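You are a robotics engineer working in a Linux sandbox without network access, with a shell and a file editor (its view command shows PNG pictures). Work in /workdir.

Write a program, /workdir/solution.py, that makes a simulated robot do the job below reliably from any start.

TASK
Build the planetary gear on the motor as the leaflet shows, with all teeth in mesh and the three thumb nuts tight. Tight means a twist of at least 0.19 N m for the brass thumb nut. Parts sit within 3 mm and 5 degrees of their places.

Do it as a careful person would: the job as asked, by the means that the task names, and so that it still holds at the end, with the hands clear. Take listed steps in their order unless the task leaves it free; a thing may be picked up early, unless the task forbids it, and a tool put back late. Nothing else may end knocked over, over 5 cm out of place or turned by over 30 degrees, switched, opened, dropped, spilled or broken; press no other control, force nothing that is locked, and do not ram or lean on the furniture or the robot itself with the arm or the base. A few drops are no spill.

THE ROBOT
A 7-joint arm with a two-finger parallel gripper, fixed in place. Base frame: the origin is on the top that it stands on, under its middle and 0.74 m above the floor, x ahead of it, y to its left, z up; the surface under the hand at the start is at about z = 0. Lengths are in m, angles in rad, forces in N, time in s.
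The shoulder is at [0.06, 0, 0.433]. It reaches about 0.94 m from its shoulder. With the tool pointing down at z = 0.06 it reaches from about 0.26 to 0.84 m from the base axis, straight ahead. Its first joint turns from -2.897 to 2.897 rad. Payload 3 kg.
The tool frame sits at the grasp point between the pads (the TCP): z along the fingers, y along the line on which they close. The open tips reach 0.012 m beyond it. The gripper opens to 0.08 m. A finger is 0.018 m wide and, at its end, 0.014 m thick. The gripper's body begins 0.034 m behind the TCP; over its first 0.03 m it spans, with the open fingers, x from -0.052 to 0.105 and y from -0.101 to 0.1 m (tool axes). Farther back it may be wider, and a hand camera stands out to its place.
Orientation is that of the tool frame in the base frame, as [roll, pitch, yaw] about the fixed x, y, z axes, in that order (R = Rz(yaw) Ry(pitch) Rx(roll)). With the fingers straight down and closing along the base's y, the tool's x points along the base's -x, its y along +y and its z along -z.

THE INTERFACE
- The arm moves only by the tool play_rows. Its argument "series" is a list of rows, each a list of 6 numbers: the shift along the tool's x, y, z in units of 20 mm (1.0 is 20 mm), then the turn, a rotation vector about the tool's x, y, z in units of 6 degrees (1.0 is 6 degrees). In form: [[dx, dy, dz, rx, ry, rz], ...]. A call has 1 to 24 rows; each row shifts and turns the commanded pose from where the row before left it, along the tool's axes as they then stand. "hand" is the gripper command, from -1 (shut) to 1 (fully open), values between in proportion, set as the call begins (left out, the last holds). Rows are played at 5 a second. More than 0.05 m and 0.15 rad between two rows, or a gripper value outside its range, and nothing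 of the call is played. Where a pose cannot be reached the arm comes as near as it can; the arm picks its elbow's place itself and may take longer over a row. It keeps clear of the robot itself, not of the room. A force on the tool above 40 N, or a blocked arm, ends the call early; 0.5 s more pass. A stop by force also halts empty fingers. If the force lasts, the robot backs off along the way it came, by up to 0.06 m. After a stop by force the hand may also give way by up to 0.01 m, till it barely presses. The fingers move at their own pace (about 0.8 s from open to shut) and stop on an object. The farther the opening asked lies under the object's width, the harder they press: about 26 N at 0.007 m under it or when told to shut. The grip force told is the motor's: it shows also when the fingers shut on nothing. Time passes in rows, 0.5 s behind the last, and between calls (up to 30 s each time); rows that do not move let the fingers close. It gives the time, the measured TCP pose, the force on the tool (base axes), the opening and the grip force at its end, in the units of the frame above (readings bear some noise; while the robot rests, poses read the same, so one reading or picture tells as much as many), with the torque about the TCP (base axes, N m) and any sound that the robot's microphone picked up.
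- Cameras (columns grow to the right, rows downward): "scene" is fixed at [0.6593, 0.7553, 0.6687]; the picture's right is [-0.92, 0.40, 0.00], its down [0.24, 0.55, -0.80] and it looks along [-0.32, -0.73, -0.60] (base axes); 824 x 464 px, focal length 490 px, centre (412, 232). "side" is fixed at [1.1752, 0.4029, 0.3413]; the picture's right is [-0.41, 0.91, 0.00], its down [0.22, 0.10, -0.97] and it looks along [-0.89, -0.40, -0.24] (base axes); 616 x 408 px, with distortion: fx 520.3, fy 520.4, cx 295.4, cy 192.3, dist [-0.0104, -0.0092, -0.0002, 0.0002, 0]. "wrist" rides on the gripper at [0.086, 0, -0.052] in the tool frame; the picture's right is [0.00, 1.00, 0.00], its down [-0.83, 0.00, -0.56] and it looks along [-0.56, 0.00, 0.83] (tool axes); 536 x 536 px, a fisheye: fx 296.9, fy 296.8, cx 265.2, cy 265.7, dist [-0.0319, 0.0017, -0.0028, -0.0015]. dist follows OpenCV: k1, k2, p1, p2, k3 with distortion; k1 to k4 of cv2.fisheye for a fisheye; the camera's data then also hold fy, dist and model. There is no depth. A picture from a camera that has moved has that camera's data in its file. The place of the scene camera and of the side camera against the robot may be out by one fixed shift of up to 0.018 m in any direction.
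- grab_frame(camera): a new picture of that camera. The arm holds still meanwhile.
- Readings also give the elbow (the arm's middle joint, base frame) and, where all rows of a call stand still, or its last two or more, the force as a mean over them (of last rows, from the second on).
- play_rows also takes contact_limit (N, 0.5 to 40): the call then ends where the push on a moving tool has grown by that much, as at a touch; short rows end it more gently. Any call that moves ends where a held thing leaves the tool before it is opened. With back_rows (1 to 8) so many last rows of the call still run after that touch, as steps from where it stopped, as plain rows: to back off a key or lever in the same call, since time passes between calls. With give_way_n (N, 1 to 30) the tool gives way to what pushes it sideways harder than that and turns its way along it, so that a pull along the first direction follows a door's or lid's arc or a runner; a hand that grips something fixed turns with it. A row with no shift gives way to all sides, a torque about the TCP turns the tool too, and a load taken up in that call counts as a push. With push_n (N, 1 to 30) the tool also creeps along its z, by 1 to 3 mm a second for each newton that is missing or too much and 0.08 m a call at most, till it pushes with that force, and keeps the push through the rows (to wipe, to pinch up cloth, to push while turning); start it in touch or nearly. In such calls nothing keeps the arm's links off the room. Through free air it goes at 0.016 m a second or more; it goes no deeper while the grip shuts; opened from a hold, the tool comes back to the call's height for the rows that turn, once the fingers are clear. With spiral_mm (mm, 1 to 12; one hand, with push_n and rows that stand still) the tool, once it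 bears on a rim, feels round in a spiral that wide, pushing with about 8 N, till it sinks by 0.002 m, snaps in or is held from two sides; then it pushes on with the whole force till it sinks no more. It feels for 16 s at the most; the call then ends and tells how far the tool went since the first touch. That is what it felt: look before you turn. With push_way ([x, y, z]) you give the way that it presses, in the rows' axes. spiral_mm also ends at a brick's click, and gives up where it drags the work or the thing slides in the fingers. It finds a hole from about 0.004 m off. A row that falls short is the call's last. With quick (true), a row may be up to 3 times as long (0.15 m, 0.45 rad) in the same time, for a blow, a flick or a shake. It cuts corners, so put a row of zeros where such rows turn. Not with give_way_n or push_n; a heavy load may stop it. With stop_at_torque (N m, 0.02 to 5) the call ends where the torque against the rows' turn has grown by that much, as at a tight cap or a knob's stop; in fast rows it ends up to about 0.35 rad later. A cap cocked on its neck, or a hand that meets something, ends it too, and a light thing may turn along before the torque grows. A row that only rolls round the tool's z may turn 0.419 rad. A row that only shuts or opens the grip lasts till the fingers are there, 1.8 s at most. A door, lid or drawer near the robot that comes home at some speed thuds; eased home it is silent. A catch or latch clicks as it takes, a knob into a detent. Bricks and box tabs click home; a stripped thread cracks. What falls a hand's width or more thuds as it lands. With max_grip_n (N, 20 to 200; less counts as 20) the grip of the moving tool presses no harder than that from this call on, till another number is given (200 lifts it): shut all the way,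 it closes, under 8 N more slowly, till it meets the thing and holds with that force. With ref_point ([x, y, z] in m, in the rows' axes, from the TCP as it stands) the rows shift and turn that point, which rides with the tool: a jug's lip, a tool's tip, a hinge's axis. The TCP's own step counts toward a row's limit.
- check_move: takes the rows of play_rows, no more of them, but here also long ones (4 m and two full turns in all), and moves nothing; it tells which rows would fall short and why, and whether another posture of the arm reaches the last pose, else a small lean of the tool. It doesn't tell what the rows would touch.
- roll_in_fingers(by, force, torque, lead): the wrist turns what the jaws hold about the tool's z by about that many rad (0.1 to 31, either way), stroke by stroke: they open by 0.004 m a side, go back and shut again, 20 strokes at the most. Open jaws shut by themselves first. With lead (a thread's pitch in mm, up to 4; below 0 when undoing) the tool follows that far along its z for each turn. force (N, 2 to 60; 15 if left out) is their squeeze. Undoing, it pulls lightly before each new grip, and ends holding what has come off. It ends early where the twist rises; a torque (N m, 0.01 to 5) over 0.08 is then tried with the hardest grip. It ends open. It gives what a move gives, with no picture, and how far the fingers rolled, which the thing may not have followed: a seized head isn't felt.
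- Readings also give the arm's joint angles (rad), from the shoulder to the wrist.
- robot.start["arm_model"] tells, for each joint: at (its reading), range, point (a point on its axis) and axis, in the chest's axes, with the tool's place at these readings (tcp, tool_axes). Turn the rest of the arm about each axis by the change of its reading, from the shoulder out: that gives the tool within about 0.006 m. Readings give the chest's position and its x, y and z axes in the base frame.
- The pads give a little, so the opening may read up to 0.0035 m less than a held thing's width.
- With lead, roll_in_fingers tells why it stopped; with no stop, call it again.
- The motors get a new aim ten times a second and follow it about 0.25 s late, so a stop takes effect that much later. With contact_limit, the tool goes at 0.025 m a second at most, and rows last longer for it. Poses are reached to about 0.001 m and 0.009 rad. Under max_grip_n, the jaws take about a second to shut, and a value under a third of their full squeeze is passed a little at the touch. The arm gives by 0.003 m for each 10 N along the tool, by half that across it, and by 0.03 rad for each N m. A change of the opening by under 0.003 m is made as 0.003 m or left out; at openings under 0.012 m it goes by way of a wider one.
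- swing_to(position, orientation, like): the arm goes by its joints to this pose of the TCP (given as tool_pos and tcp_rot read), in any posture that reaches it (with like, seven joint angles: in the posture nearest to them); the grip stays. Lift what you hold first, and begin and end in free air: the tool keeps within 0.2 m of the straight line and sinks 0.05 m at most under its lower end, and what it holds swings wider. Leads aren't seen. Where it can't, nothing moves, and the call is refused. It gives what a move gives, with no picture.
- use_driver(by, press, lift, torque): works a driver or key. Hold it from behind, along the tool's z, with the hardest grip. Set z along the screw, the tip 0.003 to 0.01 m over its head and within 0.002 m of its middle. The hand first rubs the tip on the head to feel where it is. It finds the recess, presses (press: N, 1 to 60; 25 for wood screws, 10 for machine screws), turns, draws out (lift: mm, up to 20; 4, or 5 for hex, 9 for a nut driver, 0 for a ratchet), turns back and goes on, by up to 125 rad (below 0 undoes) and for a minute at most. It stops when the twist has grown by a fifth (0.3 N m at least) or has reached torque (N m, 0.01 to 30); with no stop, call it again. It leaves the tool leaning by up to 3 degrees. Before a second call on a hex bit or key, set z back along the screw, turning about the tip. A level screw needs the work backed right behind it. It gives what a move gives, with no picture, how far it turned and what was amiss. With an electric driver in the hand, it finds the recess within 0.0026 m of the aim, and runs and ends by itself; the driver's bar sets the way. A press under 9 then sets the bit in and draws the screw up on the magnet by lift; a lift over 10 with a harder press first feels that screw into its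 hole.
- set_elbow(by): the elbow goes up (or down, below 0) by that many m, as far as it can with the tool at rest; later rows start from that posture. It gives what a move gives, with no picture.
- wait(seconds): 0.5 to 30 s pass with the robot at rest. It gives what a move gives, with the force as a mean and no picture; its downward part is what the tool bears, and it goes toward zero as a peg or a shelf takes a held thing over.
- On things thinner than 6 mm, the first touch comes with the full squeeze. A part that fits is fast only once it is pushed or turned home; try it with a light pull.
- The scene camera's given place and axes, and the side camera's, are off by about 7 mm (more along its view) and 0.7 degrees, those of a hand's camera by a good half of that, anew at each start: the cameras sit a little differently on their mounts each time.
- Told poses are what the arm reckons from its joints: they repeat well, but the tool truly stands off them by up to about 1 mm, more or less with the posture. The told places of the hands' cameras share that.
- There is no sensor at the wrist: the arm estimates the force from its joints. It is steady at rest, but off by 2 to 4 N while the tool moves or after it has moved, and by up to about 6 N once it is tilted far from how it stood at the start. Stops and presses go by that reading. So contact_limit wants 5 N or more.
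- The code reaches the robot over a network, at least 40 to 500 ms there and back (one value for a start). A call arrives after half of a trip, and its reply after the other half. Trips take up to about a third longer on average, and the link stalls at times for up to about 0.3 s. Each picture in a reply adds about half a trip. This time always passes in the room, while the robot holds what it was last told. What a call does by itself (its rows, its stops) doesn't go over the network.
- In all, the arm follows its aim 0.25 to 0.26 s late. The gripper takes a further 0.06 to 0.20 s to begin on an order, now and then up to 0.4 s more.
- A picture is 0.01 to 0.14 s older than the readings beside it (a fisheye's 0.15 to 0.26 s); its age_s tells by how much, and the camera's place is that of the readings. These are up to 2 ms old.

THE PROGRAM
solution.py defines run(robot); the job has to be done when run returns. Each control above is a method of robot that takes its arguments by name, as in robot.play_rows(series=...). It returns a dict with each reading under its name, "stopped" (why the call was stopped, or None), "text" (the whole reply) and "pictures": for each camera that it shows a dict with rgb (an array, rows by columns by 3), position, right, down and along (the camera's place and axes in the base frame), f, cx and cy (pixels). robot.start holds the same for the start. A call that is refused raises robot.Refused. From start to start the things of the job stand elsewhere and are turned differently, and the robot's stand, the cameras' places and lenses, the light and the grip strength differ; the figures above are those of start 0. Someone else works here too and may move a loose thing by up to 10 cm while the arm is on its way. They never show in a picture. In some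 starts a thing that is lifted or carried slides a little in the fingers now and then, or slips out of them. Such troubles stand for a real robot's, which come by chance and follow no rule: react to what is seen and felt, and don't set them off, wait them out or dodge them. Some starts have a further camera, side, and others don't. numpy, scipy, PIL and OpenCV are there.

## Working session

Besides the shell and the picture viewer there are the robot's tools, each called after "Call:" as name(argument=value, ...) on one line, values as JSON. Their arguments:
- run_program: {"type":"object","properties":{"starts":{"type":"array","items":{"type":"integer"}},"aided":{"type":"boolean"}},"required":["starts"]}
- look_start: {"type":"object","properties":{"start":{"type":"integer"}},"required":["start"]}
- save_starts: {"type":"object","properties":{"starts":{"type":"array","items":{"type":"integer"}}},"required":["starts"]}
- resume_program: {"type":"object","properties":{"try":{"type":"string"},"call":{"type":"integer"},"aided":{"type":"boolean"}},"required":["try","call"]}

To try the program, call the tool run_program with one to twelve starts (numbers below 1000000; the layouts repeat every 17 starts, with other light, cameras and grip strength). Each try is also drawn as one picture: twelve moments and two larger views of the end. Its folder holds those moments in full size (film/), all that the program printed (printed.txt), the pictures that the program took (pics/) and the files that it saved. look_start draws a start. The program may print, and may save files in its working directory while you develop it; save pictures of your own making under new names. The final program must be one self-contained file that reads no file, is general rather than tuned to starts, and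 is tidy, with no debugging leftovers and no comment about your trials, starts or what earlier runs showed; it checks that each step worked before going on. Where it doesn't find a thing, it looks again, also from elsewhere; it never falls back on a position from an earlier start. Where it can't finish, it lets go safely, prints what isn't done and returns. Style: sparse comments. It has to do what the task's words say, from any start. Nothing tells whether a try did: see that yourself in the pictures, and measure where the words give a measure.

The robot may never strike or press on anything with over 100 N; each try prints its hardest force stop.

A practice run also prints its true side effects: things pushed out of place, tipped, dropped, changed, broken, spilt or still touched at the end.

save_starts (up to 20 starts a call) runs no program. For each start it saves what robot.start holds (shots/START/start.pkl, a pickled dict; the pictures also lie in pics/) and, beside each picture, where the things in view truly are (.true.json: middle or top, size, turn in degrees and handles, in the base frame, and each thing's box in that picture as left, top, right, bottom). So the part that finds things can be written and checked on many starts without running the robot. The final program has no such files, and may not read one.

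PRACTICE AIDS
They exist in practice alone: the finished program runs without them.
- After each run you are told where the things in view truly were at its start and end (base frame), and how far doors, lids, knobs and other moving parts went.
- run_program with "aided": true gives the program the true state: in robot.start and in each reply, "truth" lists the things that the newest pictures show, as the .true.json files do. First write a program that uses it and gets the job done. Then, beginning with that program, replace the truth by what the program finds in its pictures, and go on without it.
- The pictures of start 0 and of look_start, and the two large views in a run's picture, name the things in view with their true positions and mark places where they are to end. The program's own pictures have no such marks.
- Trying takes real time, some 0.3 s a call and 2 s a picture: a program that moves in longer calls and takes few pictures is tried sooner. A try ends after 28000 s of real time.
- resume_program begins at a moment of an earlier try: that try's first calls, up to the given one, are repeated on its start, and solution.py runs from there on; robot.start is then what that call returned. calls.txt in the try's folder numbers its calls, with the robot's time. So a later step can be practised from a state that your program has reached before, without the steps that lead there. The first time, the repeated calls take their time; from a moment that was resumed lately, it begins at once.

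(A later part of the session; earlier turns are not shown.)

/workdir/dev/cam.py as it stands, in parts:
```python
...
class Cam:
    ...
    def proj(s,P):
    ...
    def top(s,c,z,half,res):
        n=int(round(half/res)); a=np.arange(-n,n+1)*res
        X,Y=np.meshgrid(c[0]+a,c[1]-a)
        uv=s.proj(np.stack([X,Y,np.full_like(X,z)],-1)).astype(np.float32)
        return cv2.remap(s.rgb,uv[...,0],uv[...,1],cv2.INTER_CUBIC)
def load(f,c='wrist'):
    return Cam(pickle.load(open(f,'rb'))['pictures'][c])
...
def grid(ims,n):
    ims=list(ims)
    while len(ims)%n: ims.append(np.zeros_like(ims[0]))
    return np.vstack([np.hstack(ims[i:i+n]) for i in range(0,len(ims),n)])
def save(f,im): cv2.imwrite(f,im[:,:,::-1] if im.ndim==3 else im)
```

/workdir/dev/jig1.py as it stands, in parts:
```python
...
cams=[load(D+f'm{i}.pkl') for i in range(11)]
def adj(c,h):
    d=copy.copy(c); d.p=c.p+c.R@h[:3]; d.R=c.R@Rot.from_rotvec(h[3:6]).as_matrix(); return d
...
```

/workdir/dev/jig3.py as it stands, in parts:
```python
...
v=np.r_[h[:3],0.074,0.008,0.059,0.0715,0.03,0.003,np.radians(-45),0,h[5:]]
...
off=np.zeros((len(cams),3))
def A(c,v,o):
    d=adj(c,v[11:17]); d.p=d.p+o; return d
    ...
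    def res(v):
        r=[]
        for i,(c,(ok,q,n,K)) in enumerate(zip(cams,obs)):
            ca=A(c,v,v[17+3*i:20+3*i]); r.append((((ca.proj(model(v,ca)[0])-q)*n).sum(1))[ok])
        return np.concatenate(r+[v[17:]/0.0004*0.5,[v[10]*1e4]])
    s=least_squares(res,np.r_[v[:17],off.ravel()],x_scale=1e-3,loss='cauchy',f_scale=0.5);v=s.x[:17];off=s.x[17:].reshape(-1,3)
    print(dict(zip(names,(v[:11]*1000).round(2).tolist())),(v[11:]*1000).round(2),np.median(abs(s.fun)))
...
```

View /workdir/dev/b.png

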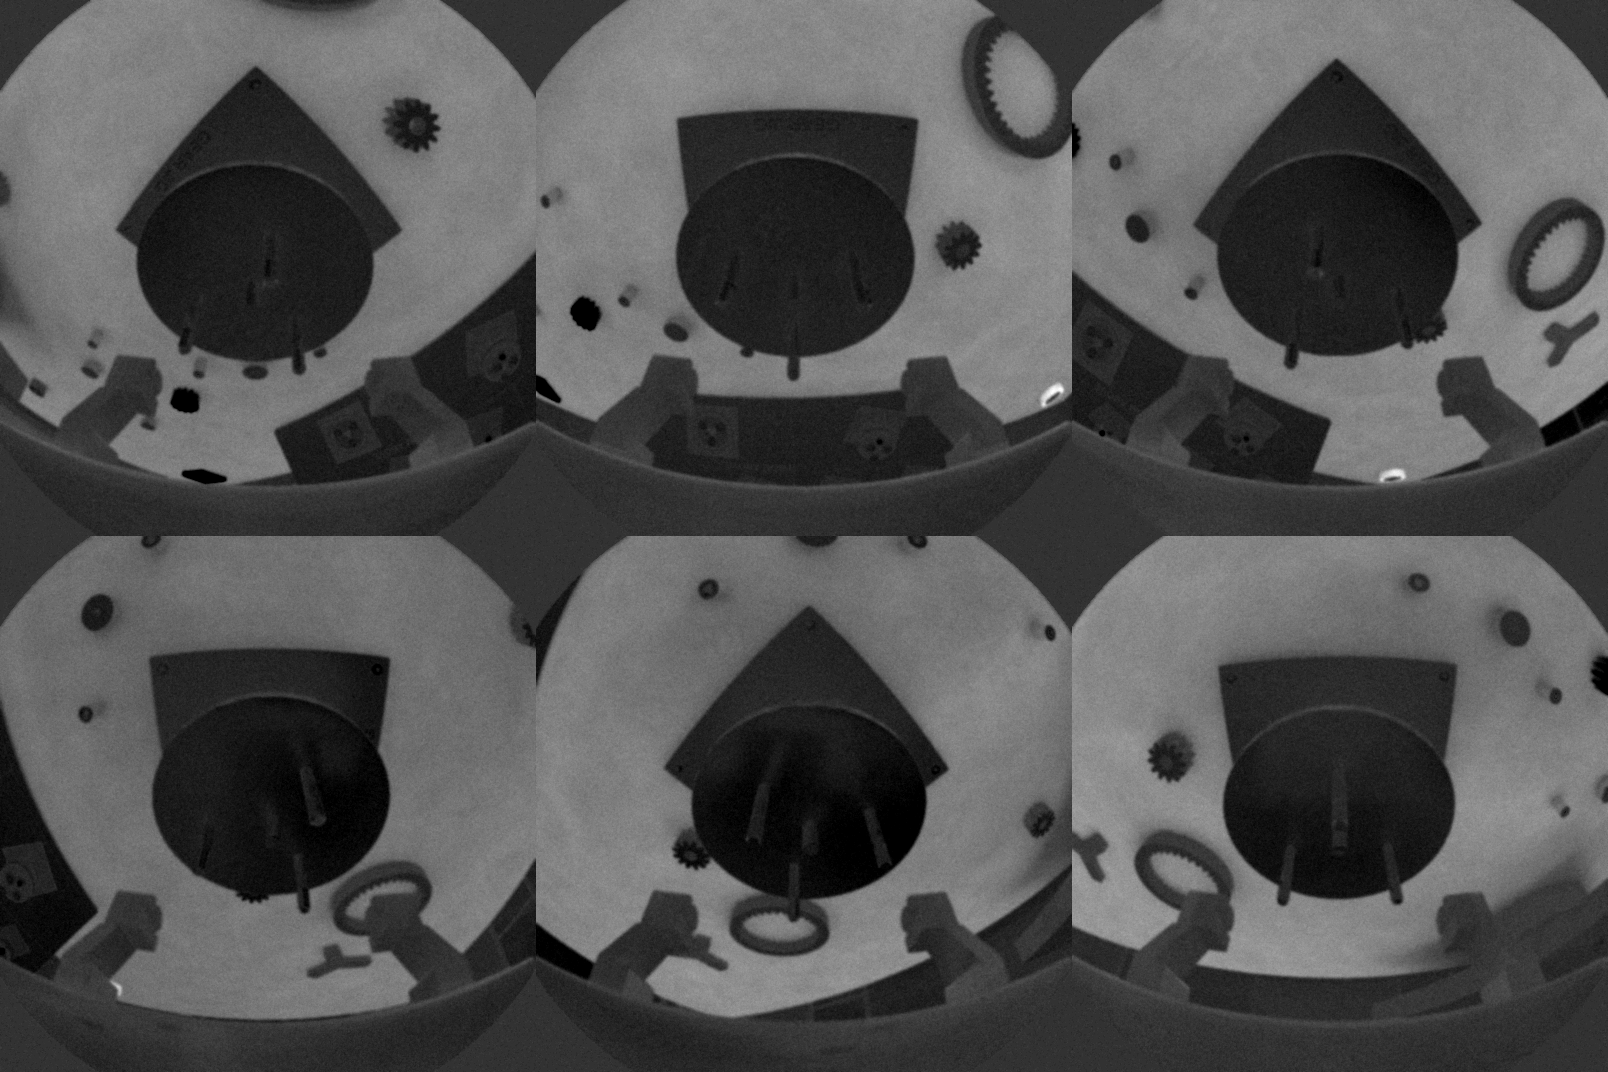

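```bash
cd /workdir/dev; python3 - <<'E'
s=open('jig3.py').read()
s=s.replace("return np.concatenate(r+[v[17:]/0.0004*0.5,[v[10]*1e4]])","r=np.concatenate(r); r=np.sign(r)*0.4*np.sqrt(np.log1p((r/0.4)**2))\n        return np.concatenate([r,v[17:]/0.0003*1.0,[(v[7]-0.03)*float(sys.argv[1])]])")
s=s.replace(",loss='cauchy',f_scale=0.5","")
s+='''
ims=[]
for i in (0,3,4,5,6,9):
    ca=A(cams[i],v,off[i]); 
    for k in (0,3):
        c=np.array([v[0],v[1],0])+(k==0)*v[7]*np.array([np.cos(v[9]+2.0944),np.sin(v[9]+2.0944),0])
        d=(ca.p-c)*[1,1,0];d/=np.linalg.norm(d);e=np.array([-d[1],d[0],0])
        S,Z=np.meshgrid(np.arange(-70,70)*1e-4,0.125-np.arange(600)*1e-4)
        uv=ca.proj(c+S[...,None]*e+Z[...,None]*[0,0,1]).astype(np.float32)
        im=cv2.remap(ca.rgb,uv[...,0],uv[...,1],cv2.INTER_CUBIC)
        for z in range(50,600,50): im[z,:12]=(255,0,0); cv2.putText(im,str(125-z//10),(14,z+4),0,0.35,(255,255,0))
        im[::10,70]=(0,255,255)
        ims.append(im)
save('a.png',np.hstack(ims))
'''
open('jig4.py','w').write(s)
E
python3 jig4.py 0 | tail -12 | head -1;  python3 jig4.py 1e6 | tail -12
```

```text
{'x': 405.9, 'y': 16.49, 'yaw': 787.99, 'hb': 74.37, 'zb': 7.38, 'Rd': 59.33, 'zd': 71.64, 'Rp': 29.84, 'rp': 2.82, 'pa': -784.4, 'z0': 6.83} [ 0.56 -3.56 -0.32 -0.06  1.48 -4.45] 0.18982281422176983
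{'x': 405.87, 'y': 16.49, 'yaw': 788.07, 'hb': 74.79, 'zb': 7.35, 'Rd': 59.66, 'zd': 71.97, 'Rp': 30.0, 'rp': 2.85, 'pa': -784.3, 'z0': 6.63} [ 0.56 -3.43 -1.42 -0.07  1.51 -4.54] 0.18702848724176424
[-0.09 -0.03 -0.3 ] [(0.15, 84), (0.18, 69), (0.94, 76)]
[ 0.05 -0.21 -0.15] [(0.16, 89), (0.19, 57), (1.5, 64)]
[0.06 0.2  0.05] [(0.14, 81), (0.16, 68), (0.94, 57)]
[ 0.08 -0.08  0.1 ] [(0.15, 87), (0.23, 56), (0.45, 76)]
[ 0.11 -0.16 -0.06] [(0.17, 84), (0.24, 66), (0.12, 86)]
[-0.14 -0.01  0.23] [(0.12, 83), (0.18, 42), (0.15, 90)]
[ 0.18 -0.09  0.05] [(0.12, 83), (0.26, 58), (0.24, 85)]
[-0.14  0.01  0.06] [(0.2, 120), (0.18, 48), (0.3, 23)]
[0.   0.08 0.14] [(0.18, 120), (0.19, 47), (0.35, 56)]
[-0.02  0.13 -0.16] [(0.24, 120), (0.13, 48), (0.25, 60)]
[-0.09  0.17  0.04] [(0.19, 120), (0.14, 48), (0.13, 30)]
```

View /workdir/dev/a.png

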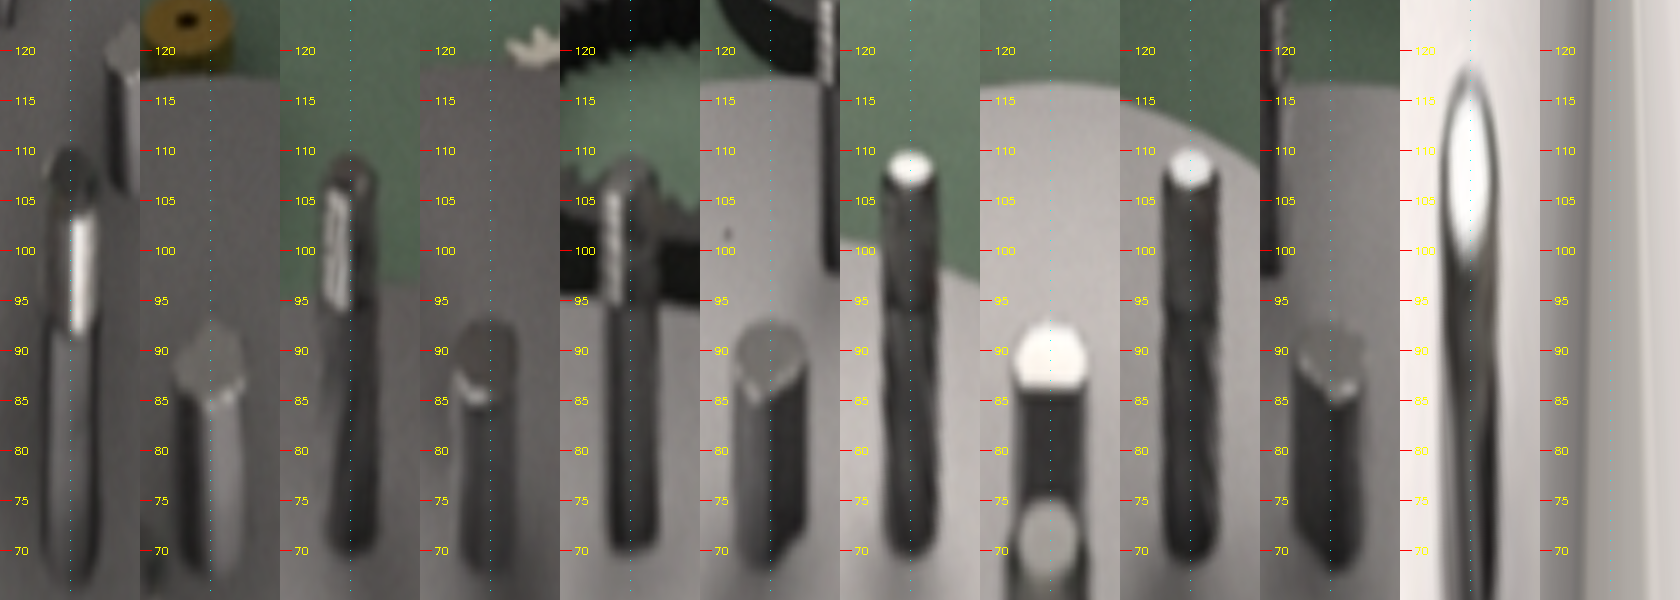

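```bash
cd /workdir/dev; cat > t.py <<'E'
from cam import *
ims=[]
for s in (0,1,3,6,8,9,11,12,13,14,15,16):
    c=load(f'../shots/{s}/start.pkl','scene')
    im=c.top((0,0),0.1,0.3,0.0015); im=np.clip(im*1.8,0,255).astype(np.uint8)
    im[::200//3+0,::4]=im[::200//3+0,::4]
    for k in range(-3,4):
        j=int(round(200+k*0.1/0.0015))
        if 0<=j<401: im[j,::4]=(255,255,0); im[::4,j]=(255,255,0)
    cv2.putText(im,str(s),(5,25),0,0.8,(255,0,0),2); ims.append(im)
save('a.png',grid(ims,4))
E
python3 t.py
```

```text
(no output)
```

View /workdir/dev/a.png

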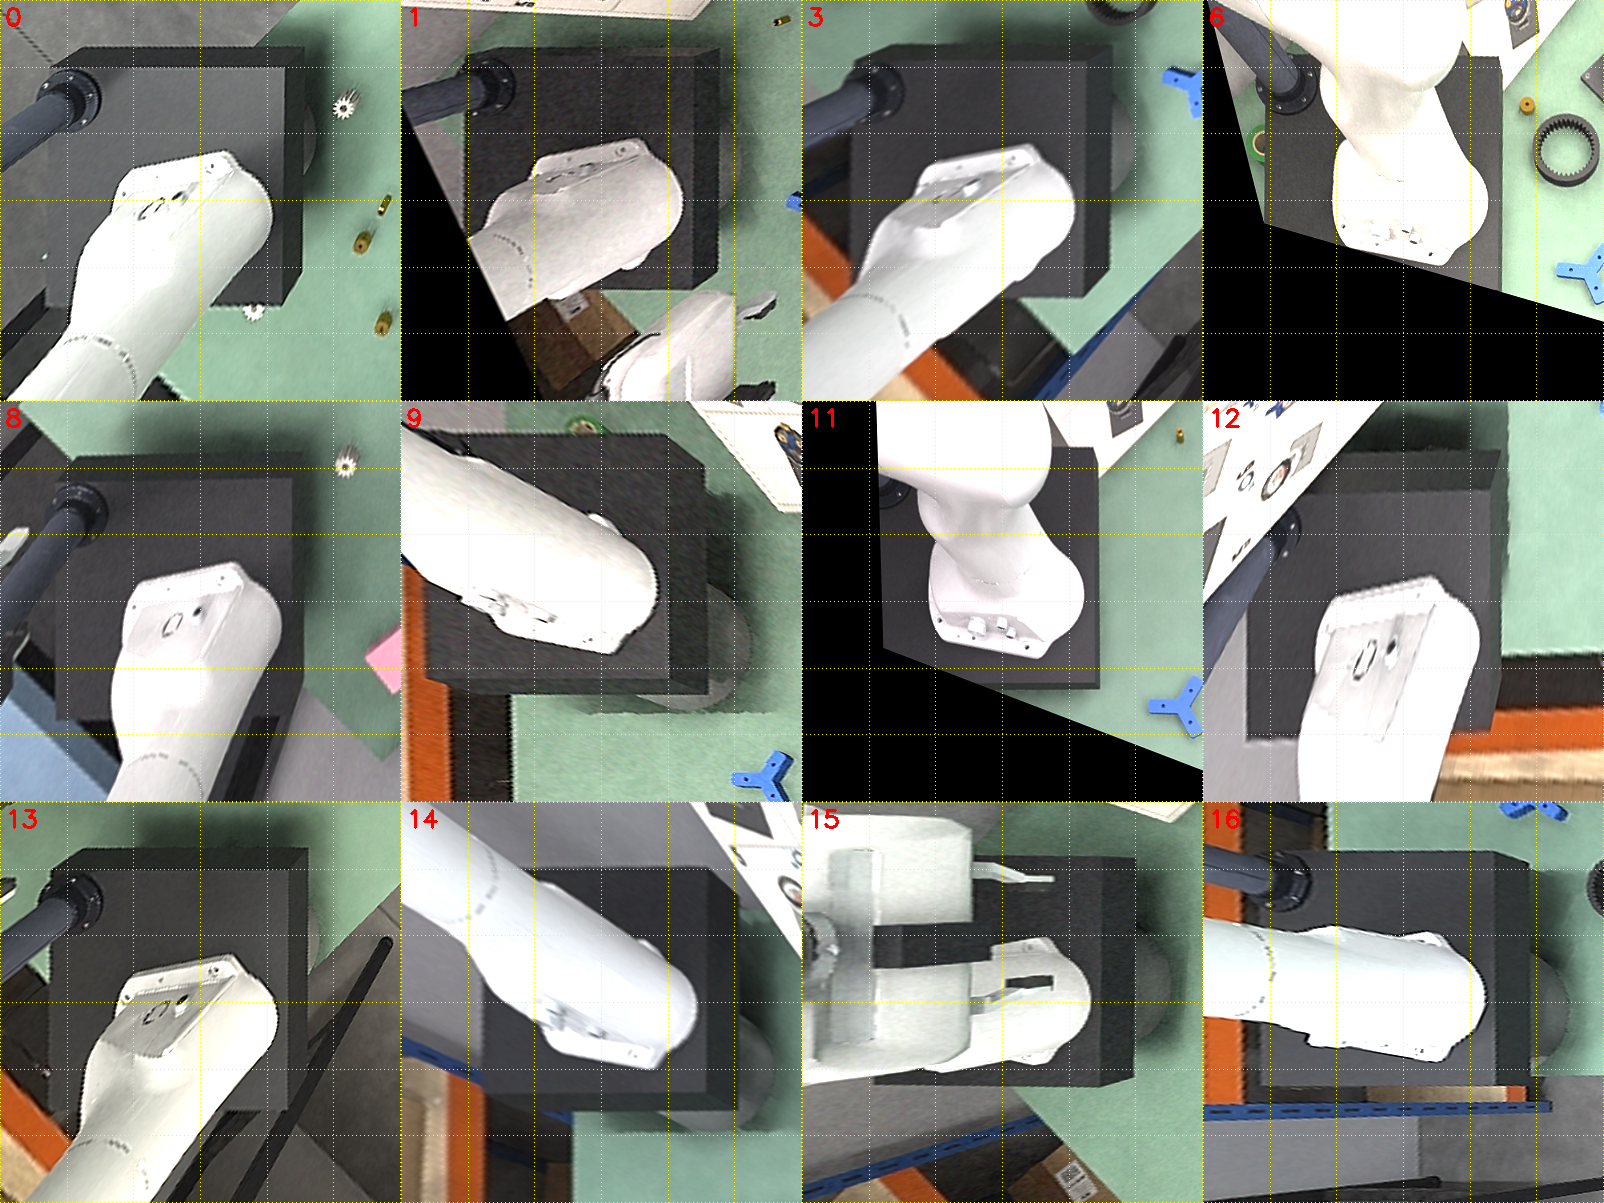

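```bash
cd /workdir; cat > dev/lib1.py <<'E'
import numpy as np, cv2, pickle, json
from scipy.spatial.transform import Rotation as Rot
def turn(v): return Rot.from_rotvec(v).as_matrix()
def down(yaw,lean=0.0):
    c,s=np.cos(yaw),np.sin(yaw)
    return np.array([[c,s,0],[s,-c,0],[0,0,-1.]])@turn([0,lean,0])
class Chain:
    def __init__(s,start):
        m=start['arm_model']; o=np.array(start['chest position'])
        s.at=np.array(m['at']); s.lo,s.hi=np.array(m['range']).T
        s.point=np.array(m['point'])+o; s.axis=np.array(m['axis']); s.axis/=np.linalg.norm(s.axis,axis=1)[:,None]
        s.tcp=np.array(m['tcp'])+o; s.axes=Rot.from_matrix(np.array(m['tool_axes']).T).as_matrix()
    def fk(s,q):
        steps=turn(s.axis*(q-s.at)[:,None]); R=np.eye(3);t=np.zeros(3);P=[];A=[]
        for S,p,a in zip(steps,s.point,s.axis):
            P.append(R@p+t);A.append(R@a); t=t+R@(p-S@p); R=R@S
        return R@s.tcp+t,R@s.axes,np.array(P),np.array(A)
    def ik(s,p,R,q0=None):
        az=np.arctan2(p[1],p[0]-s.point[0,0])
        if q0 is None:
            q7=az+np.pi-np.arctan2(R[1,1],R[0,1])-np.pi/2; q7=(q7+0.785+np.pi)%(2*np.pi)-np.pi-0.785
            q0=np.array([az,0.5,0,2.0,0,0.64,q7])
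        q=np.clip(q0,s.lo+0.05,s.hi-0.05); W=np.array([1,1,0.15,1,0.7,1,1.])
        for _ in range(60):
            a,B,P,A=s.fk(q); e=np.r_[p-a,0.3*Rot.from_matrix(R@B.T).as_rotvec()]
            if np.linalg.norm(e)<1e-4: return q
            J=np.r_[np.cross(A,a-P).T,0.3*A.T]*W
            d=W*(J.T@np.linalg.solve(J@J.T+1e-4*np.eye(6),e))
            q=np.clip(q+d*min(1,0.4/abs(d).max()),s.lo+0.05,s.hi-0.05)
        return None
class Arm:
    def __init__(s,robot):
        s.r=robot; s.take(robot.start); s.chain=Chain(robot.start); s.ap,s.aR=s.p,s.R
    def take(s,d):
        s.d=d
        s.p=np.array(d['tool_pos']); s.R=Rot.from_euler('xyz',d['tcp_rot']).as_matrix(); s.q=np.array(d['joint angles'])
        return d
    def rows(s,p,R,step=0.04,ang=0.14):
        p0,R0=s.ap,s.aR
        rv=Rot.from_matrix(R0.T@R).as_rotvec()
        n=int(max(1,np.ceil(np.linalg.norm(p-p0)/step),np.ceil(np.linalg.norm(rv)/ang)))
        out=[];Rk=R0
        for k in range(n):
            out.append(list(Rk.T@(p-p0)/n/0.02)+list(rv/n/np.radians(6)))
            Rk=Rk@turn(rv/n)
        return [[float(x) for x in r] for r in out]
    def rep(s,n,p,R):
        d=s.d
        print(n,(p*1000).round(1),'err',((s.p-p)*1000).round(1),np.degrees(Rot.from_matrix(s.R@R.T).as_rotvec()).round(2),'F',d['ft_force'],'w',d['gripper_width'],d['gripper_force'],'t',d['t'],d['stopped'] or '',d.get('sound',''))
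    def go(s,p=None,R=None,step=0.04,rest=0,**kw):
        p=s.ap if p is None else np.array(p,float);R=s.aR if R is None else R
        rows=s.rows(p,R,step)+[[0.]*6]*rest
        s.ap,s.aR=p,R
        while rows:
            d=s.take(s.r.play_rows(series=rows[:24],**kw)); rows=rows[24:]
            if d['stopped']: s.ap,s.aR=s.p,s.R;break
        s.rep('go',p,R)
        return d
    def sync(s): s.ap,s.aR=s.p,s.R
    def swing(s,p,R):
        p=np.array(p,float); q=s.chain.ik(p,R)
        d=s.take(s.r.swing_to(position=p.tolist(),orientation=Rot.from_matrix(R).as_euler('xyz').tolist(),like=q.tolist()))
        s.ap,s.aR=p,R; s.rep('swing',p,R); print('    q',q.round(3),s.q,'fk',((s.chain.fk(s.q)[0]-s.p)*1000).round(1))
        return d
    def snap(s,name,cam='wrist'):
        d=s.r.grab_frame(camera=cam); d['arm']=s.d
        pickle.dump(d,open(f'{name}.pkl','wb'))
        return d
E
cat dev/lib1.py > solution.py; cat >> solution.py <<'E'
def run(robot):
    a=Arm(robot)
    d=a.swing([0.5,0.1,0.25],down(np.pi)); print(d['text'])
    for k in range(3):
        a.take(robot.wait(seconds=0.5)); a.rep('wait',a.ap,a.aR)
    for k in range(6): a.go(a.ap+[0.0002,0,0])
    for k in range(4): a.go(a.ap+[-0.0005,0,0])
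    for k in range(3): a.go(a.ap+[0,0.01,0])
    for k in range(3): a.go(a.ap+[0,0,-0.01])
    for k in range(3): a.go(R=turn([0,0,0.005])@a.aR)
    for k in range(3): a.go(R=turn([0.005,0,0])@a.aR)
    for k in range(2): a.go(rest=2)
    a.swing([0.6,0.15,0.1],down(np.pi))
    for i,h in enumerate((1,0,-0.5,-0.8,-1)):
        a.go(hand=h,rest=4); a.snap(f'f{i}')
    a.go(hand=0,rest=4)
    a.swing([0.75,0.2,0.15],down(np.pi+0.4)); a.snap('s0','side')
    a.swing([0.75,0.2,0.15],down(np.pi*1.5+0.4)); a.snap('s1','side')
    a.swing([0.45,0.1,0.3],down(np.pi))
    for tgt,yaw,lean in [((0.17,0.067,0.018),0.0,0),((0.17,0.067,0.018),0.0,-0.3),((0.2,0.067,0.018),0.0,-0.3),((0.24,0.0,0.018),0.0,0),((0.3,0.0,0.018),np.pi,0)]:
        R=down(yaw,lean); print(tgt,yaw,lean,a.chain.ik(np.array(tgt),R))
        r=np.r_[a.aR.T@(np.array(tgt)-a.ap)/0.02,Rot.from_matrix(a.aR.T@R).as_rotvec()/np.radians(6)]
        d=robot.check_move(series=[r.tolist()]); print({k:v for k,v in d.items()})
E
```

```text
(no output)
```

Call:
run_program(starts=[0])

```text
start 0: the program ran to its end; ended at 57 s after 50 calls; force stops 0; side effects: none; picture: runs/005_start0/film.png
truly, at the start (base frame, m): sun gear middle [0.316, -0.211, 0.009], turned 52.0 degrees; ring gear middle [0.435, 0.219, 0.009], turned 69.0 degrees; retainer middle [0.554, 0.32, 0.005], turned 36.0 degrees; brass bush middle [0.462, -0.101, 0.01], turned 77.0 degrees; planet gear middle [0.504, 0.095, 0.009], turned -175.0 degrees; brass bush middle [0.346, -0.138, 0.01], turned 117.0 degrees; planet gear middle [0.023, -0.267, 0.009], turned 117.0 degrees; brass bush middle [0.235, -0.106, 0.01], turned -149.0 degrees; planet gear middle [0.17, 0.067, 0.009], turned -121.0 degrees; brass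 thumb nut middle [0.403, -0.137, 0.007], turned -133.0 degrees; brass thumb nut middle [0.197, -0.169, 0.007], turned -7.0 degrees; brass thumb nut middle [0.234, -0.307, 0.007], turned -136.0 degrees; leaflet middle [0.637, -0.213, 0.133], turned -131.0 degrees
truly, at the end (base frame, m): sun gear middle [0.316, -0.211, 0.009], turned 52.0 degrees; ring gear middle [0.435, 0.219, 0.009], turned 69.0 degrees; retainer middle [0.554, 0.32, 0.005], turned 36.0 degrees; brass bush middle [0.462, -0.101, 0.01], turned 77.0 degrees; planet gear middle [0.504, 0.095, 0.009], turned -175.0 degrees; brass bush middle [0.346, -0.138, 0.01], turned 117.0 degrees; planet gear middle [0.023, -0.267, 0.009], turned 117.0 degrees; brass bush middle [0.235, -0.106, 0.01], turned -149.0 degrees; planet gear middle [0.17, 0.067, 0.009], turned -121.0 degrees; brass thumb nut middle [0.403, -0.137, 0.007], turned -133.0 degrees; brass thumb nut middle [0.197, -0.169, 0.007], turned -7.0 degrees; brass thumb nut middle [0.234, -0.307, 0.007], turned -136.0 degrees; leaflet middle [0.637, -0.213, 0.133], turned -131.0 degrees
[600. 150. 100.] err [-0.5  0.  -0.2] [-0.09 -0.06  0.09] F [1.9, 0.5, 0.2] w 0.0079 0.0 t 40.8  
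go [600. 150. 100.] err [-0.5  0.  -0.2] [-0.09 -0.06  0.09] F [1.8, 0.4, 0.2] w 0.0 20.1 t 43.1  
go [600. 150. 100.] err [-0.6 -0.1 -0.2] [-0.09 -0.06  0.09] F [1.8, 0.4, 0.3] w 0.04 0.0 t 45.6  
swing [750. 200. 150.] err [-0.1 -0.3 -0.2] [-0.3   0.18  0.09] F [-0.8, -1.0, -0.5] w 0.04 0.1 t 47.7  
    q [ 0.282  0.895 -0.     1.451 -0.     0.796 -0.118] [ 0.267  0.897  0.021  1.445 -0.026  0.805 -0.105] fk [-0.2  1.   0.2]
swing [750. 200. 150.] err [ 0.  -0.5 -0.2] [-0.07 -0.13  0.1 ] F [0.1, 0.4, 0.4] w 0.04 0.0 t 51.2  
    q [ 0.282  0.895 -0.     1.451 -0.     0.796 -1.688] [ 0.262  0.894  0.024  1.452 -0.028  0.794 -1.674] fk [ 0.4 -0.3  0.4]
swing [450. 100. 300.] err [-0.4  0.1 -0.3] [ 0.02 -0.11  0.09] F [0.7, -0.3, -0.4] w 0.04 0.1 t 55.1  
    q [ 0.251 -0.213  0.     2.694 -0.     0.661  0.251] [ 2.460e-01 -2.150e-01  7.000e-03  2.697e+00  2.000e-03  6.600e-01
  2.500e-01] fk [-0.7  0.2 -0.1]
(0.17, 0.067, 0.018) 0.0 0 None
{'stopped': None, 'text': "would fall short: row 1 (row 1: the arm would meet the robot's body; short by 0.047 m and 0.367 rad; no clear posture reaches the last pose from here)", 'would fall short': "row 1 (row 1: the arm would meet the robot's body; short by 0.047 m and 0.367 rad; no clear posture reaches the last pose from here)", 'pictures': {}}
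(0.17, 0.067, 0.018) 0.0 -0.3 [-0.11958808  0.94657607  0.48525448  2.96905033  0.69794755 -0.50844829
 -3.48600056]
{'stopped': None, 'text': "would fall short: row 1 (row 1: the arm would meet the robot's body; short by 0.024 m and 0.192 rad; no clear posture reaches the last pose from here; it does with the tool turned by [0.0, 0.262, 0.0] rad about the base axes)", 'would fall short': "row 1 (row 1: the arm would meet the robot's body; short by 0.024 m and 0.192 rad; no clear posture reaches the last pose from here; it does with the tool turned by [0.0, 0.262, 0.0] rad about the base axes)", 'pictures': {}}
(0.2, 0.067, 0.018) 0.0 -0.3 [ 0.06009983  0.79408088  0.27879902  2.96729587  0.36053873 -0.32799994
 -3.18062997]
{'stopped': None, 'text': 'every row is in reach', 'every row is in reach': '', 'pictures': {}}
(0.24, 0.0, 0.018) 0.0 0 None
{'stopped': None, 'text': 'every row is in reach', 'every row is in reach': '', 'pictures': {}}
(0.3, 0.0, 0.018) 3.141592653589793 0 None
{'stopped': None, 'text': 'every row is in reach', 'every row is in reach': '', 'pictures': {}}
```

```bash
cd /workdir; head -50 runs/005_start0/printed.txt | cut -c1-220; cd dev; python3 -c "
from cam import *
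D='../runs/005_start0/'
ims=[cv2.resize(np.clip(load(D+f'f{i}.pkl').rgb[330:500,110:420]*1.6,0,255).astype(np.uint8),None,fx=2.5,fy=2.5,interpolation=cv2.INTER_CUBIC) for i in (0,1,3,4)]
for i in range(2):
    c=load(D+f's{i}.pkl','side'); uv=c.proj([0.75,0.2,0.22]).astype(int)
    ims.append(cv2.resize(np.clip(c.rgb[max(uv[1]-127,0):uv[1]+128,max(uv[0]-232,0):uv[0]+233]*1.5,0,255).astype(np.uint8),(775,425),interpolation=cv2.INTER_CUBIC))
save('a.png',grid(ims,2))
"
```

```text
swing [500. 100. 250.] err [-0.3  0.7 -0.4] [-0.09 -0.    0.02] F [0.7, -0.3, 0.1] w 0.0799 0.1 t 2.4  
    q [ 0.224  0.044  0.     2.562 -0.     0.535  0.224] [ 0.089  0.045  0.134  2.562 -0.016  0.534  0.236] fk [ 0.5 -0.4  0.5]
t: 2.4
tool_pos: [0.4997, 0.1007, 0.2496]
tcp_rot: [-3.14, 0.0, 3.142]
ft_force: [0.7, -0.3, 0.1]
torque: [0.1, -0.04, 0.02]
gripper_width: 0.0799
gripper_force: 0.1
joint angles: [0.089, 0.045, 0.134, 2.562, -0.016, 0.534, 0.236]
elbow: [0.1541, 0.0201, 0.7449]
chest position: [-0.0, -0.0001, 0.4332]
chest axes: [[1.0, 0.0001, 0.0], [-0.0001, 1.0, 0.0], [0.0, 0.0, 1.0]]
wait [500. 100. 250.] err [-0.1  0.2 -0.2] [0.03 0.   0.02] F [0.8, -0.3, 0.2] w 0.0799 0.1 t 3.6  
wait [500. 100. 250.] err [-0.1  0.2 -0.2] [0.03 0.   0.02] F [0.8, -0.3, 0.2] w 0.0799 0.1 t 4.9  
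wait [500. 100. 250.] err [-0.1  0.2 -0.2] [0.03 0.   0.02] F [0.8, -0.3, 0.3] w 0.0799 0.1 t 6.2  
go [500.2 100.  250. ] err [-0.3  0.2 -0.2] [0.03 0.   0.02] F [0.8, -0.4, 0.3] w 0.0799 0.1 t 7.1  
go [500.4 100.  250. ] err [-0.2 -0.3 -0.3] [0.03 0.   0.02] F [0.9, 0.6, 0.8] w 0.0799 0.2 t 8.1  
go [500.6 100.  250. ] err [-0.4 -0.1 -0.2] [0.03 0.   0.02] F [0.9, 0.6, 0.8] w 0.0799 0.0 t 9.0  
go [500.8 100.  250. ] err [-0.6 -0.1 -0.2] [0.03 0.   0.02] F [0.9, 0.6, 0.7] w 0.0799 0.1 t 9.9  
go [501. 100. 250.] err [-0.8 -0.1 -0.2] [0.03 0.   0.02] F [1.0, 0.5, 0.8] w 0.0799 0.0 t 10.9  
go [501.2 100.  250. ] err [-0.2  0.  -0.2] [0.03 0.   0.02] F [0.8, -0.5, 0.0] w 0.0799 0.1 t 11.9  
go [500.7 100.  250. ] err [ 0.3  0.  -0.2] [0.03 0.   0.02] F [0.7, -0.5, 0.0] w 0.0799 0.0 t 12.8  
go [500.2 100.  250. ] err [-0.3  0.4 -0.2] [0.03 0.   0.02] F [0.8, -0.8, -0.8] w 0.0799 0.1 t 13.7  
go [499.7 100.  250. ] err [ 0.3  0.3 -0.1] [0.03 0.   0.02] F [0.8, -0.9, -0.8] w 0.0799 0.1 t 14.7  
go [499.2 100.  250. ] err [ 0.8  0.3 -0.1] [0.03 0.   0.02] F [0.9, -0.8, -0.9] w 0.0799 0.0 t 15.6  
go [499.2 110.  250. ] err [-0.1  0.4 -0.3] [0.03 0.   0.02] F [1.1, 0.4, -0.4] w 0.0799 0.0 t 16.5  
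go [499.2 120.  250. ] err [ 0.   0.2 -0.6] [0.03 0.   0.02] F [1.6, 0.1, 0.3] w 0.0799 0.0 t 17.5  
go [499.2 130.  250. ] err [ 0.2  0.1 -0.6] [-0.09 -0.    0.02] F [1.1, -0.9, -1.1] w 0.0799 0.0 t 18.4  
go [499.2 130.  240. ] err [-0.4  0.4  0.1] [0.03 0.   0.02] F [2.2, 0.3, 0.9] w 0.0799 0.1 t 19.4  
go [499.2 130.  230. ] err [0.1 0.3 0.1] [0.03 0.   0.02] F [1.3, 0.3, 2.1] w 0.0799 0.0 t 20.3  
go [499.2 130.  220. ] err [ 0.   0.7 -0.3] [0.03 0.   0.02] F [0.8, 1.1, 0.7] w 0.0799 0.1 t 21.3  
go [499.2 130.  220. ] err [-0.1  0.6 -0.4] [ 0.03  0.   -0.26] F [0.7, 1.3, 1.1] w 0.0799 0.1 t 22.2  
go [499.2 130.  220. ] err [-0.1  0.6 -0.4] [-0.03 -0.   -0.08] F [0.9, 0.8, 1.8] w 0.0799 0.1 t 23.1  
go [499.2 130.  220. ] err [-0.1  0.6 -0.4] [-0.02 -0.    0.26] F [0.3, 0.6, 1.4] w 0.0799 0.1 t 24.1  
go [499.2 130.  220. ] err [-0.1  0.6 -0.4] [-0.31 -0.    0.15] F [0.4, 0.5, 1.3] w 0.0799 0.0 t 25.0  
go [499.2 130.  220. ] err [-0.1  0.4 -0.4] [-0.08 -0.22  0.15] F [1.3, 0.9, -0.1] w 0.0799 0.1 t 26.0  
go [499.2 130.  220. ] err [-0.1  0.3 -0.5] [0.26 0.02 0.15] F [1.2, 0.9, -0.2] w 0.0799 0.1 t 26.9  
go [499.2 130.  220. ] err [-0.1  0.3 -0.5] [0.26 0.02 0.15] F [1.1, 1.0, -0.2] w 0.0799 0.0 t 28.3  
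go [499.2 130.  220. ] err [-0.1  0.3 -0.5] [0.26 0.02 0.15] F [1.0, 1.0, -0.2] w 0.0799 0.0 t 29.6  
swing [600. 150. 100.] err [-0.4  0.1 -0.2] [-0.09 -0.    0.09] F [1.9, 0.4, 0.3] w 0.0799 0.1 t 31.4  
    q [ 0.271  0.649 -0.     2.123 -0.     0.37   0.271] [ 0.271  0.649  0.     2.124 -0.007  0.37   0.276] fk [-0.2 -0.3 -0.3]
go [600. 150. 100.] err [-0.5  0.  -0.1] [-0.09 -0.06  0.09] F [1.8, 0.5, 0.2] w 0.0799 0.0 t 33.2  
go [600. 150. 100.] err [-0.5  0.  -0.1] [-0.09 -0.06  0.09] F [1.8, 0.5, 0.2] w 0.04 0.1 t 35.8  
go [600. 150. 100.] err [-0.5  0.  -0.1] [-0.09 -0.06  0.09] F [1.9, 0.5, 0.2] w 0.0202 0.0 t 38.1  
go [600. 150. 100.] err [-0.5  0.  -0.2] [-0.09 -0.06  0.09] F [1.9, 0.5, 0.2] w 0.0079 0.0 t 40.8  
go [600. 150. 100.] err [-0.5  0.  -0.2] [-0.09 -0.06  0.09] F [1.8, 0.4, 0.2] w 0.0 20.1 t 43.1  
go [600. 150. 100.] err [-0.6 -0.1 -0.2] [-0.09 -0.06  0.09] F [1.8, 0.4, 0.3] w 0.04 0.0 t 45.6  
swing [750. 200. 150.] err [-0.1 -0.3 -0.2] [-0.3   0.18  0.09] F [-0.8, -1.0, -0.5] w 0.04 0.1 t 47.7  
    q [ 0.282  0.895 -0.     1.451 -0.     0.796 -0.118] [ 0.267  0.897  0.021  1.445 -0.026  0.805 -0.105] fk [-0.2  1.   0.2]
```

View /workdir/dev/a.png

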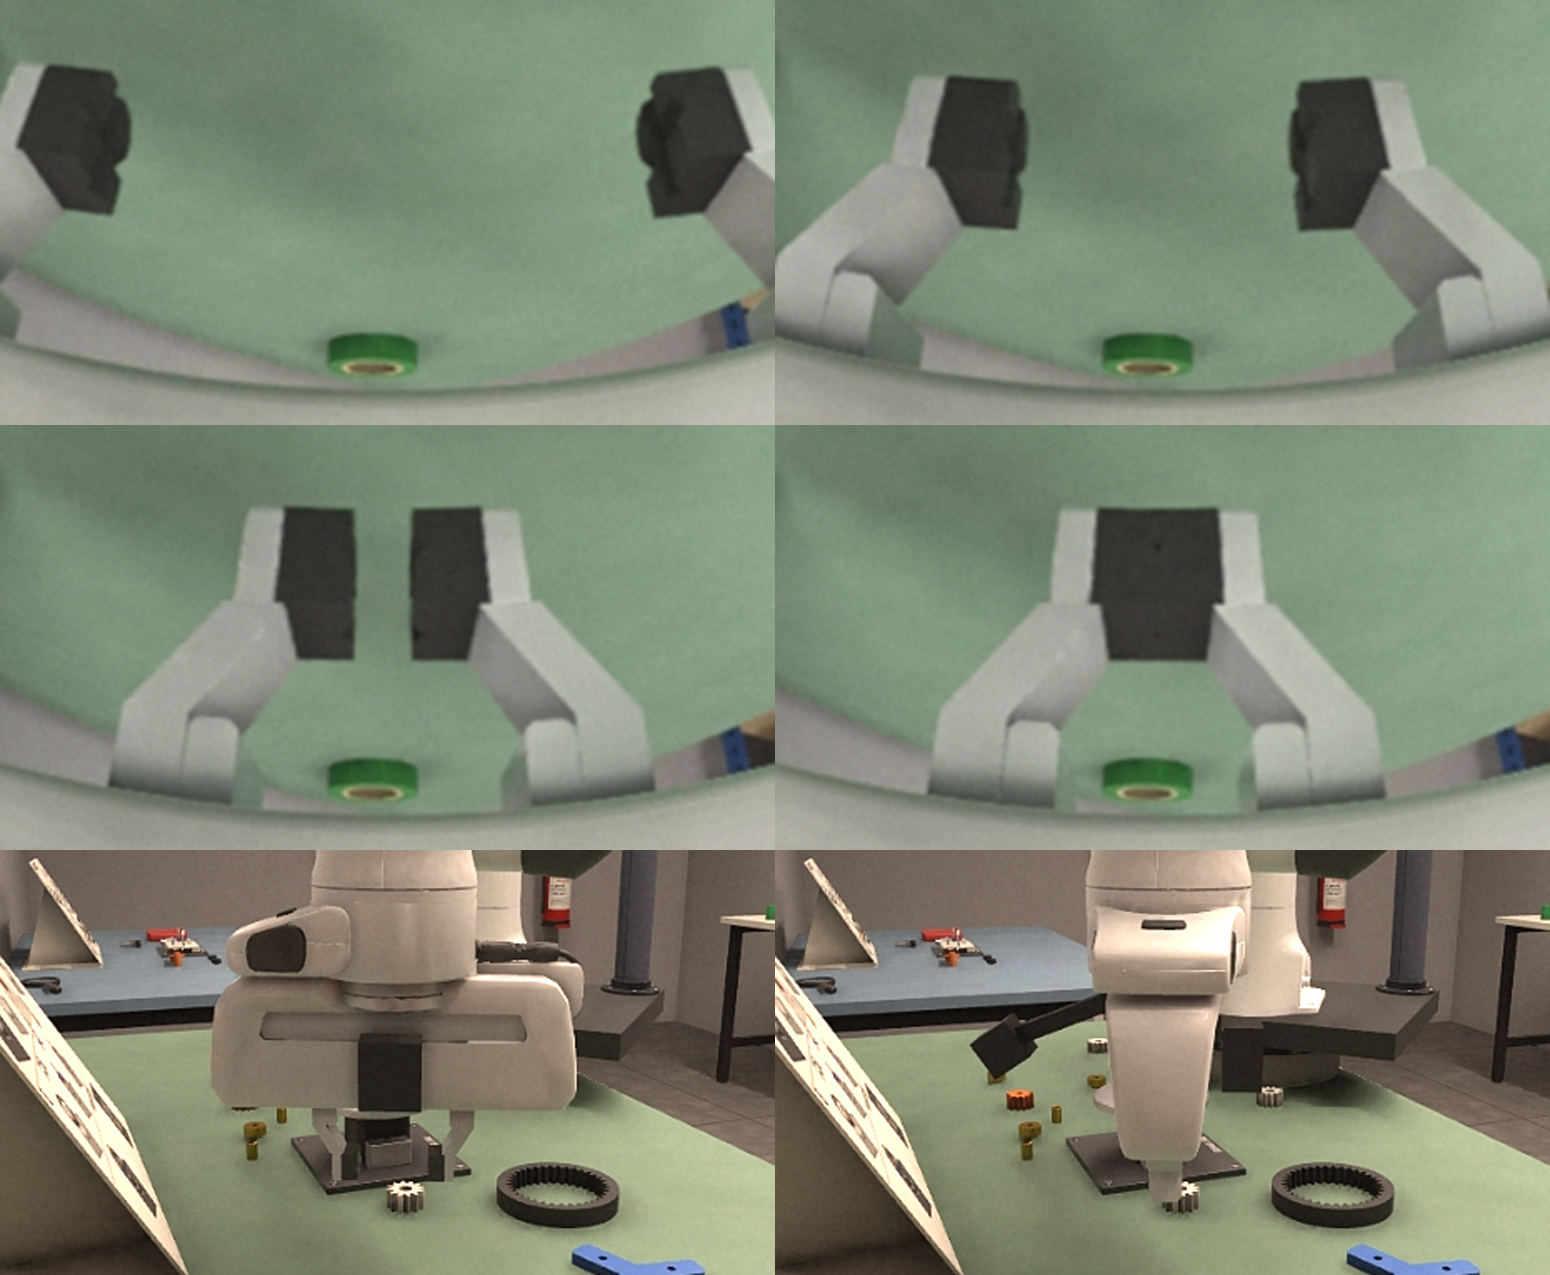

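```bash
cd /workdir/dev; cat > t.py <<'E'
exec(open('jig1.py').read().split("def find")[0])
v=np.load('h1.npy'); h=v[11:]
def L(n): return adj(load(D+n+'.pkl'),h)
def centre(c,ctr,z,half,fn):
    im=c.top(ctr,z,half,half/300).astype(np.float32); m=fn(im).astype(np.uint8)
    cs,_=cv2.findContours(m,cv2.RETR_EXTERNAL,cv2.CHAIN_APPROX_NONE); cs=max(cs,key=cv2.contourArea); M=cv2.moments(cs)
    return np.array([ctr[0]+(M['m10']/M['m00']-300)*half/300,ctr[1]-(M['m01']/M['m00']-300)*half/300])
def rule(im,res,step):
    n=im.shape[0]//2
    for k in range(-20,21):
        j=int(round(n+k*step/res))
        if 0<=j<im.shape[0]: im[j,::6]=(255,255,0); im[::6,j]=(255,255,0)
    return im
ims=[]
for n,c,z,half,fn,st in [('sunt0',(0.316,-0.211),0.018,0.02,lambda i:i[...,0]-i[...,1]>35,0.005),('nutt0',(0.234,-0.307),0.014,0.02,lambda i:i[...,0]-i[...,2]>45,0.005),('busht0',(0.346,-0.138),0.019,0.01,lambda i:i[...,0]-i[...,2]>45,0.001),
   ('ring0',(0.435,0.219),0.018,0.06,None,0.01),('rett0',(0.554,0.32),0.01,0.065,lambda i:i[...,2]-i[...,1]>20,0.01),('m6',(0.504,0.095),0.018,0.02,None,0.005)]:
    cam=L(n); cc=centre(cam,c,z,half*1.2,fn) if fn else c; print(n,np.round(cc,4))
    ims.append(rule(np.clip(cam.top(cc,z,half,half/300)*1.3,0,255).astype(np.uint8),half/300,st))
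save('a.png',grid(ims,3))
E
python3 t.py
```

```text
sunt0 [ 0.3153 -0.2122]
nutt0 [ 0.2335 -0.3076]
busht0 [ 0.3454 -0.139 ]
ring0 [0.435 0.219]
rett0 [0.5587 0.3118]
m6 [0.504 0.095]
```

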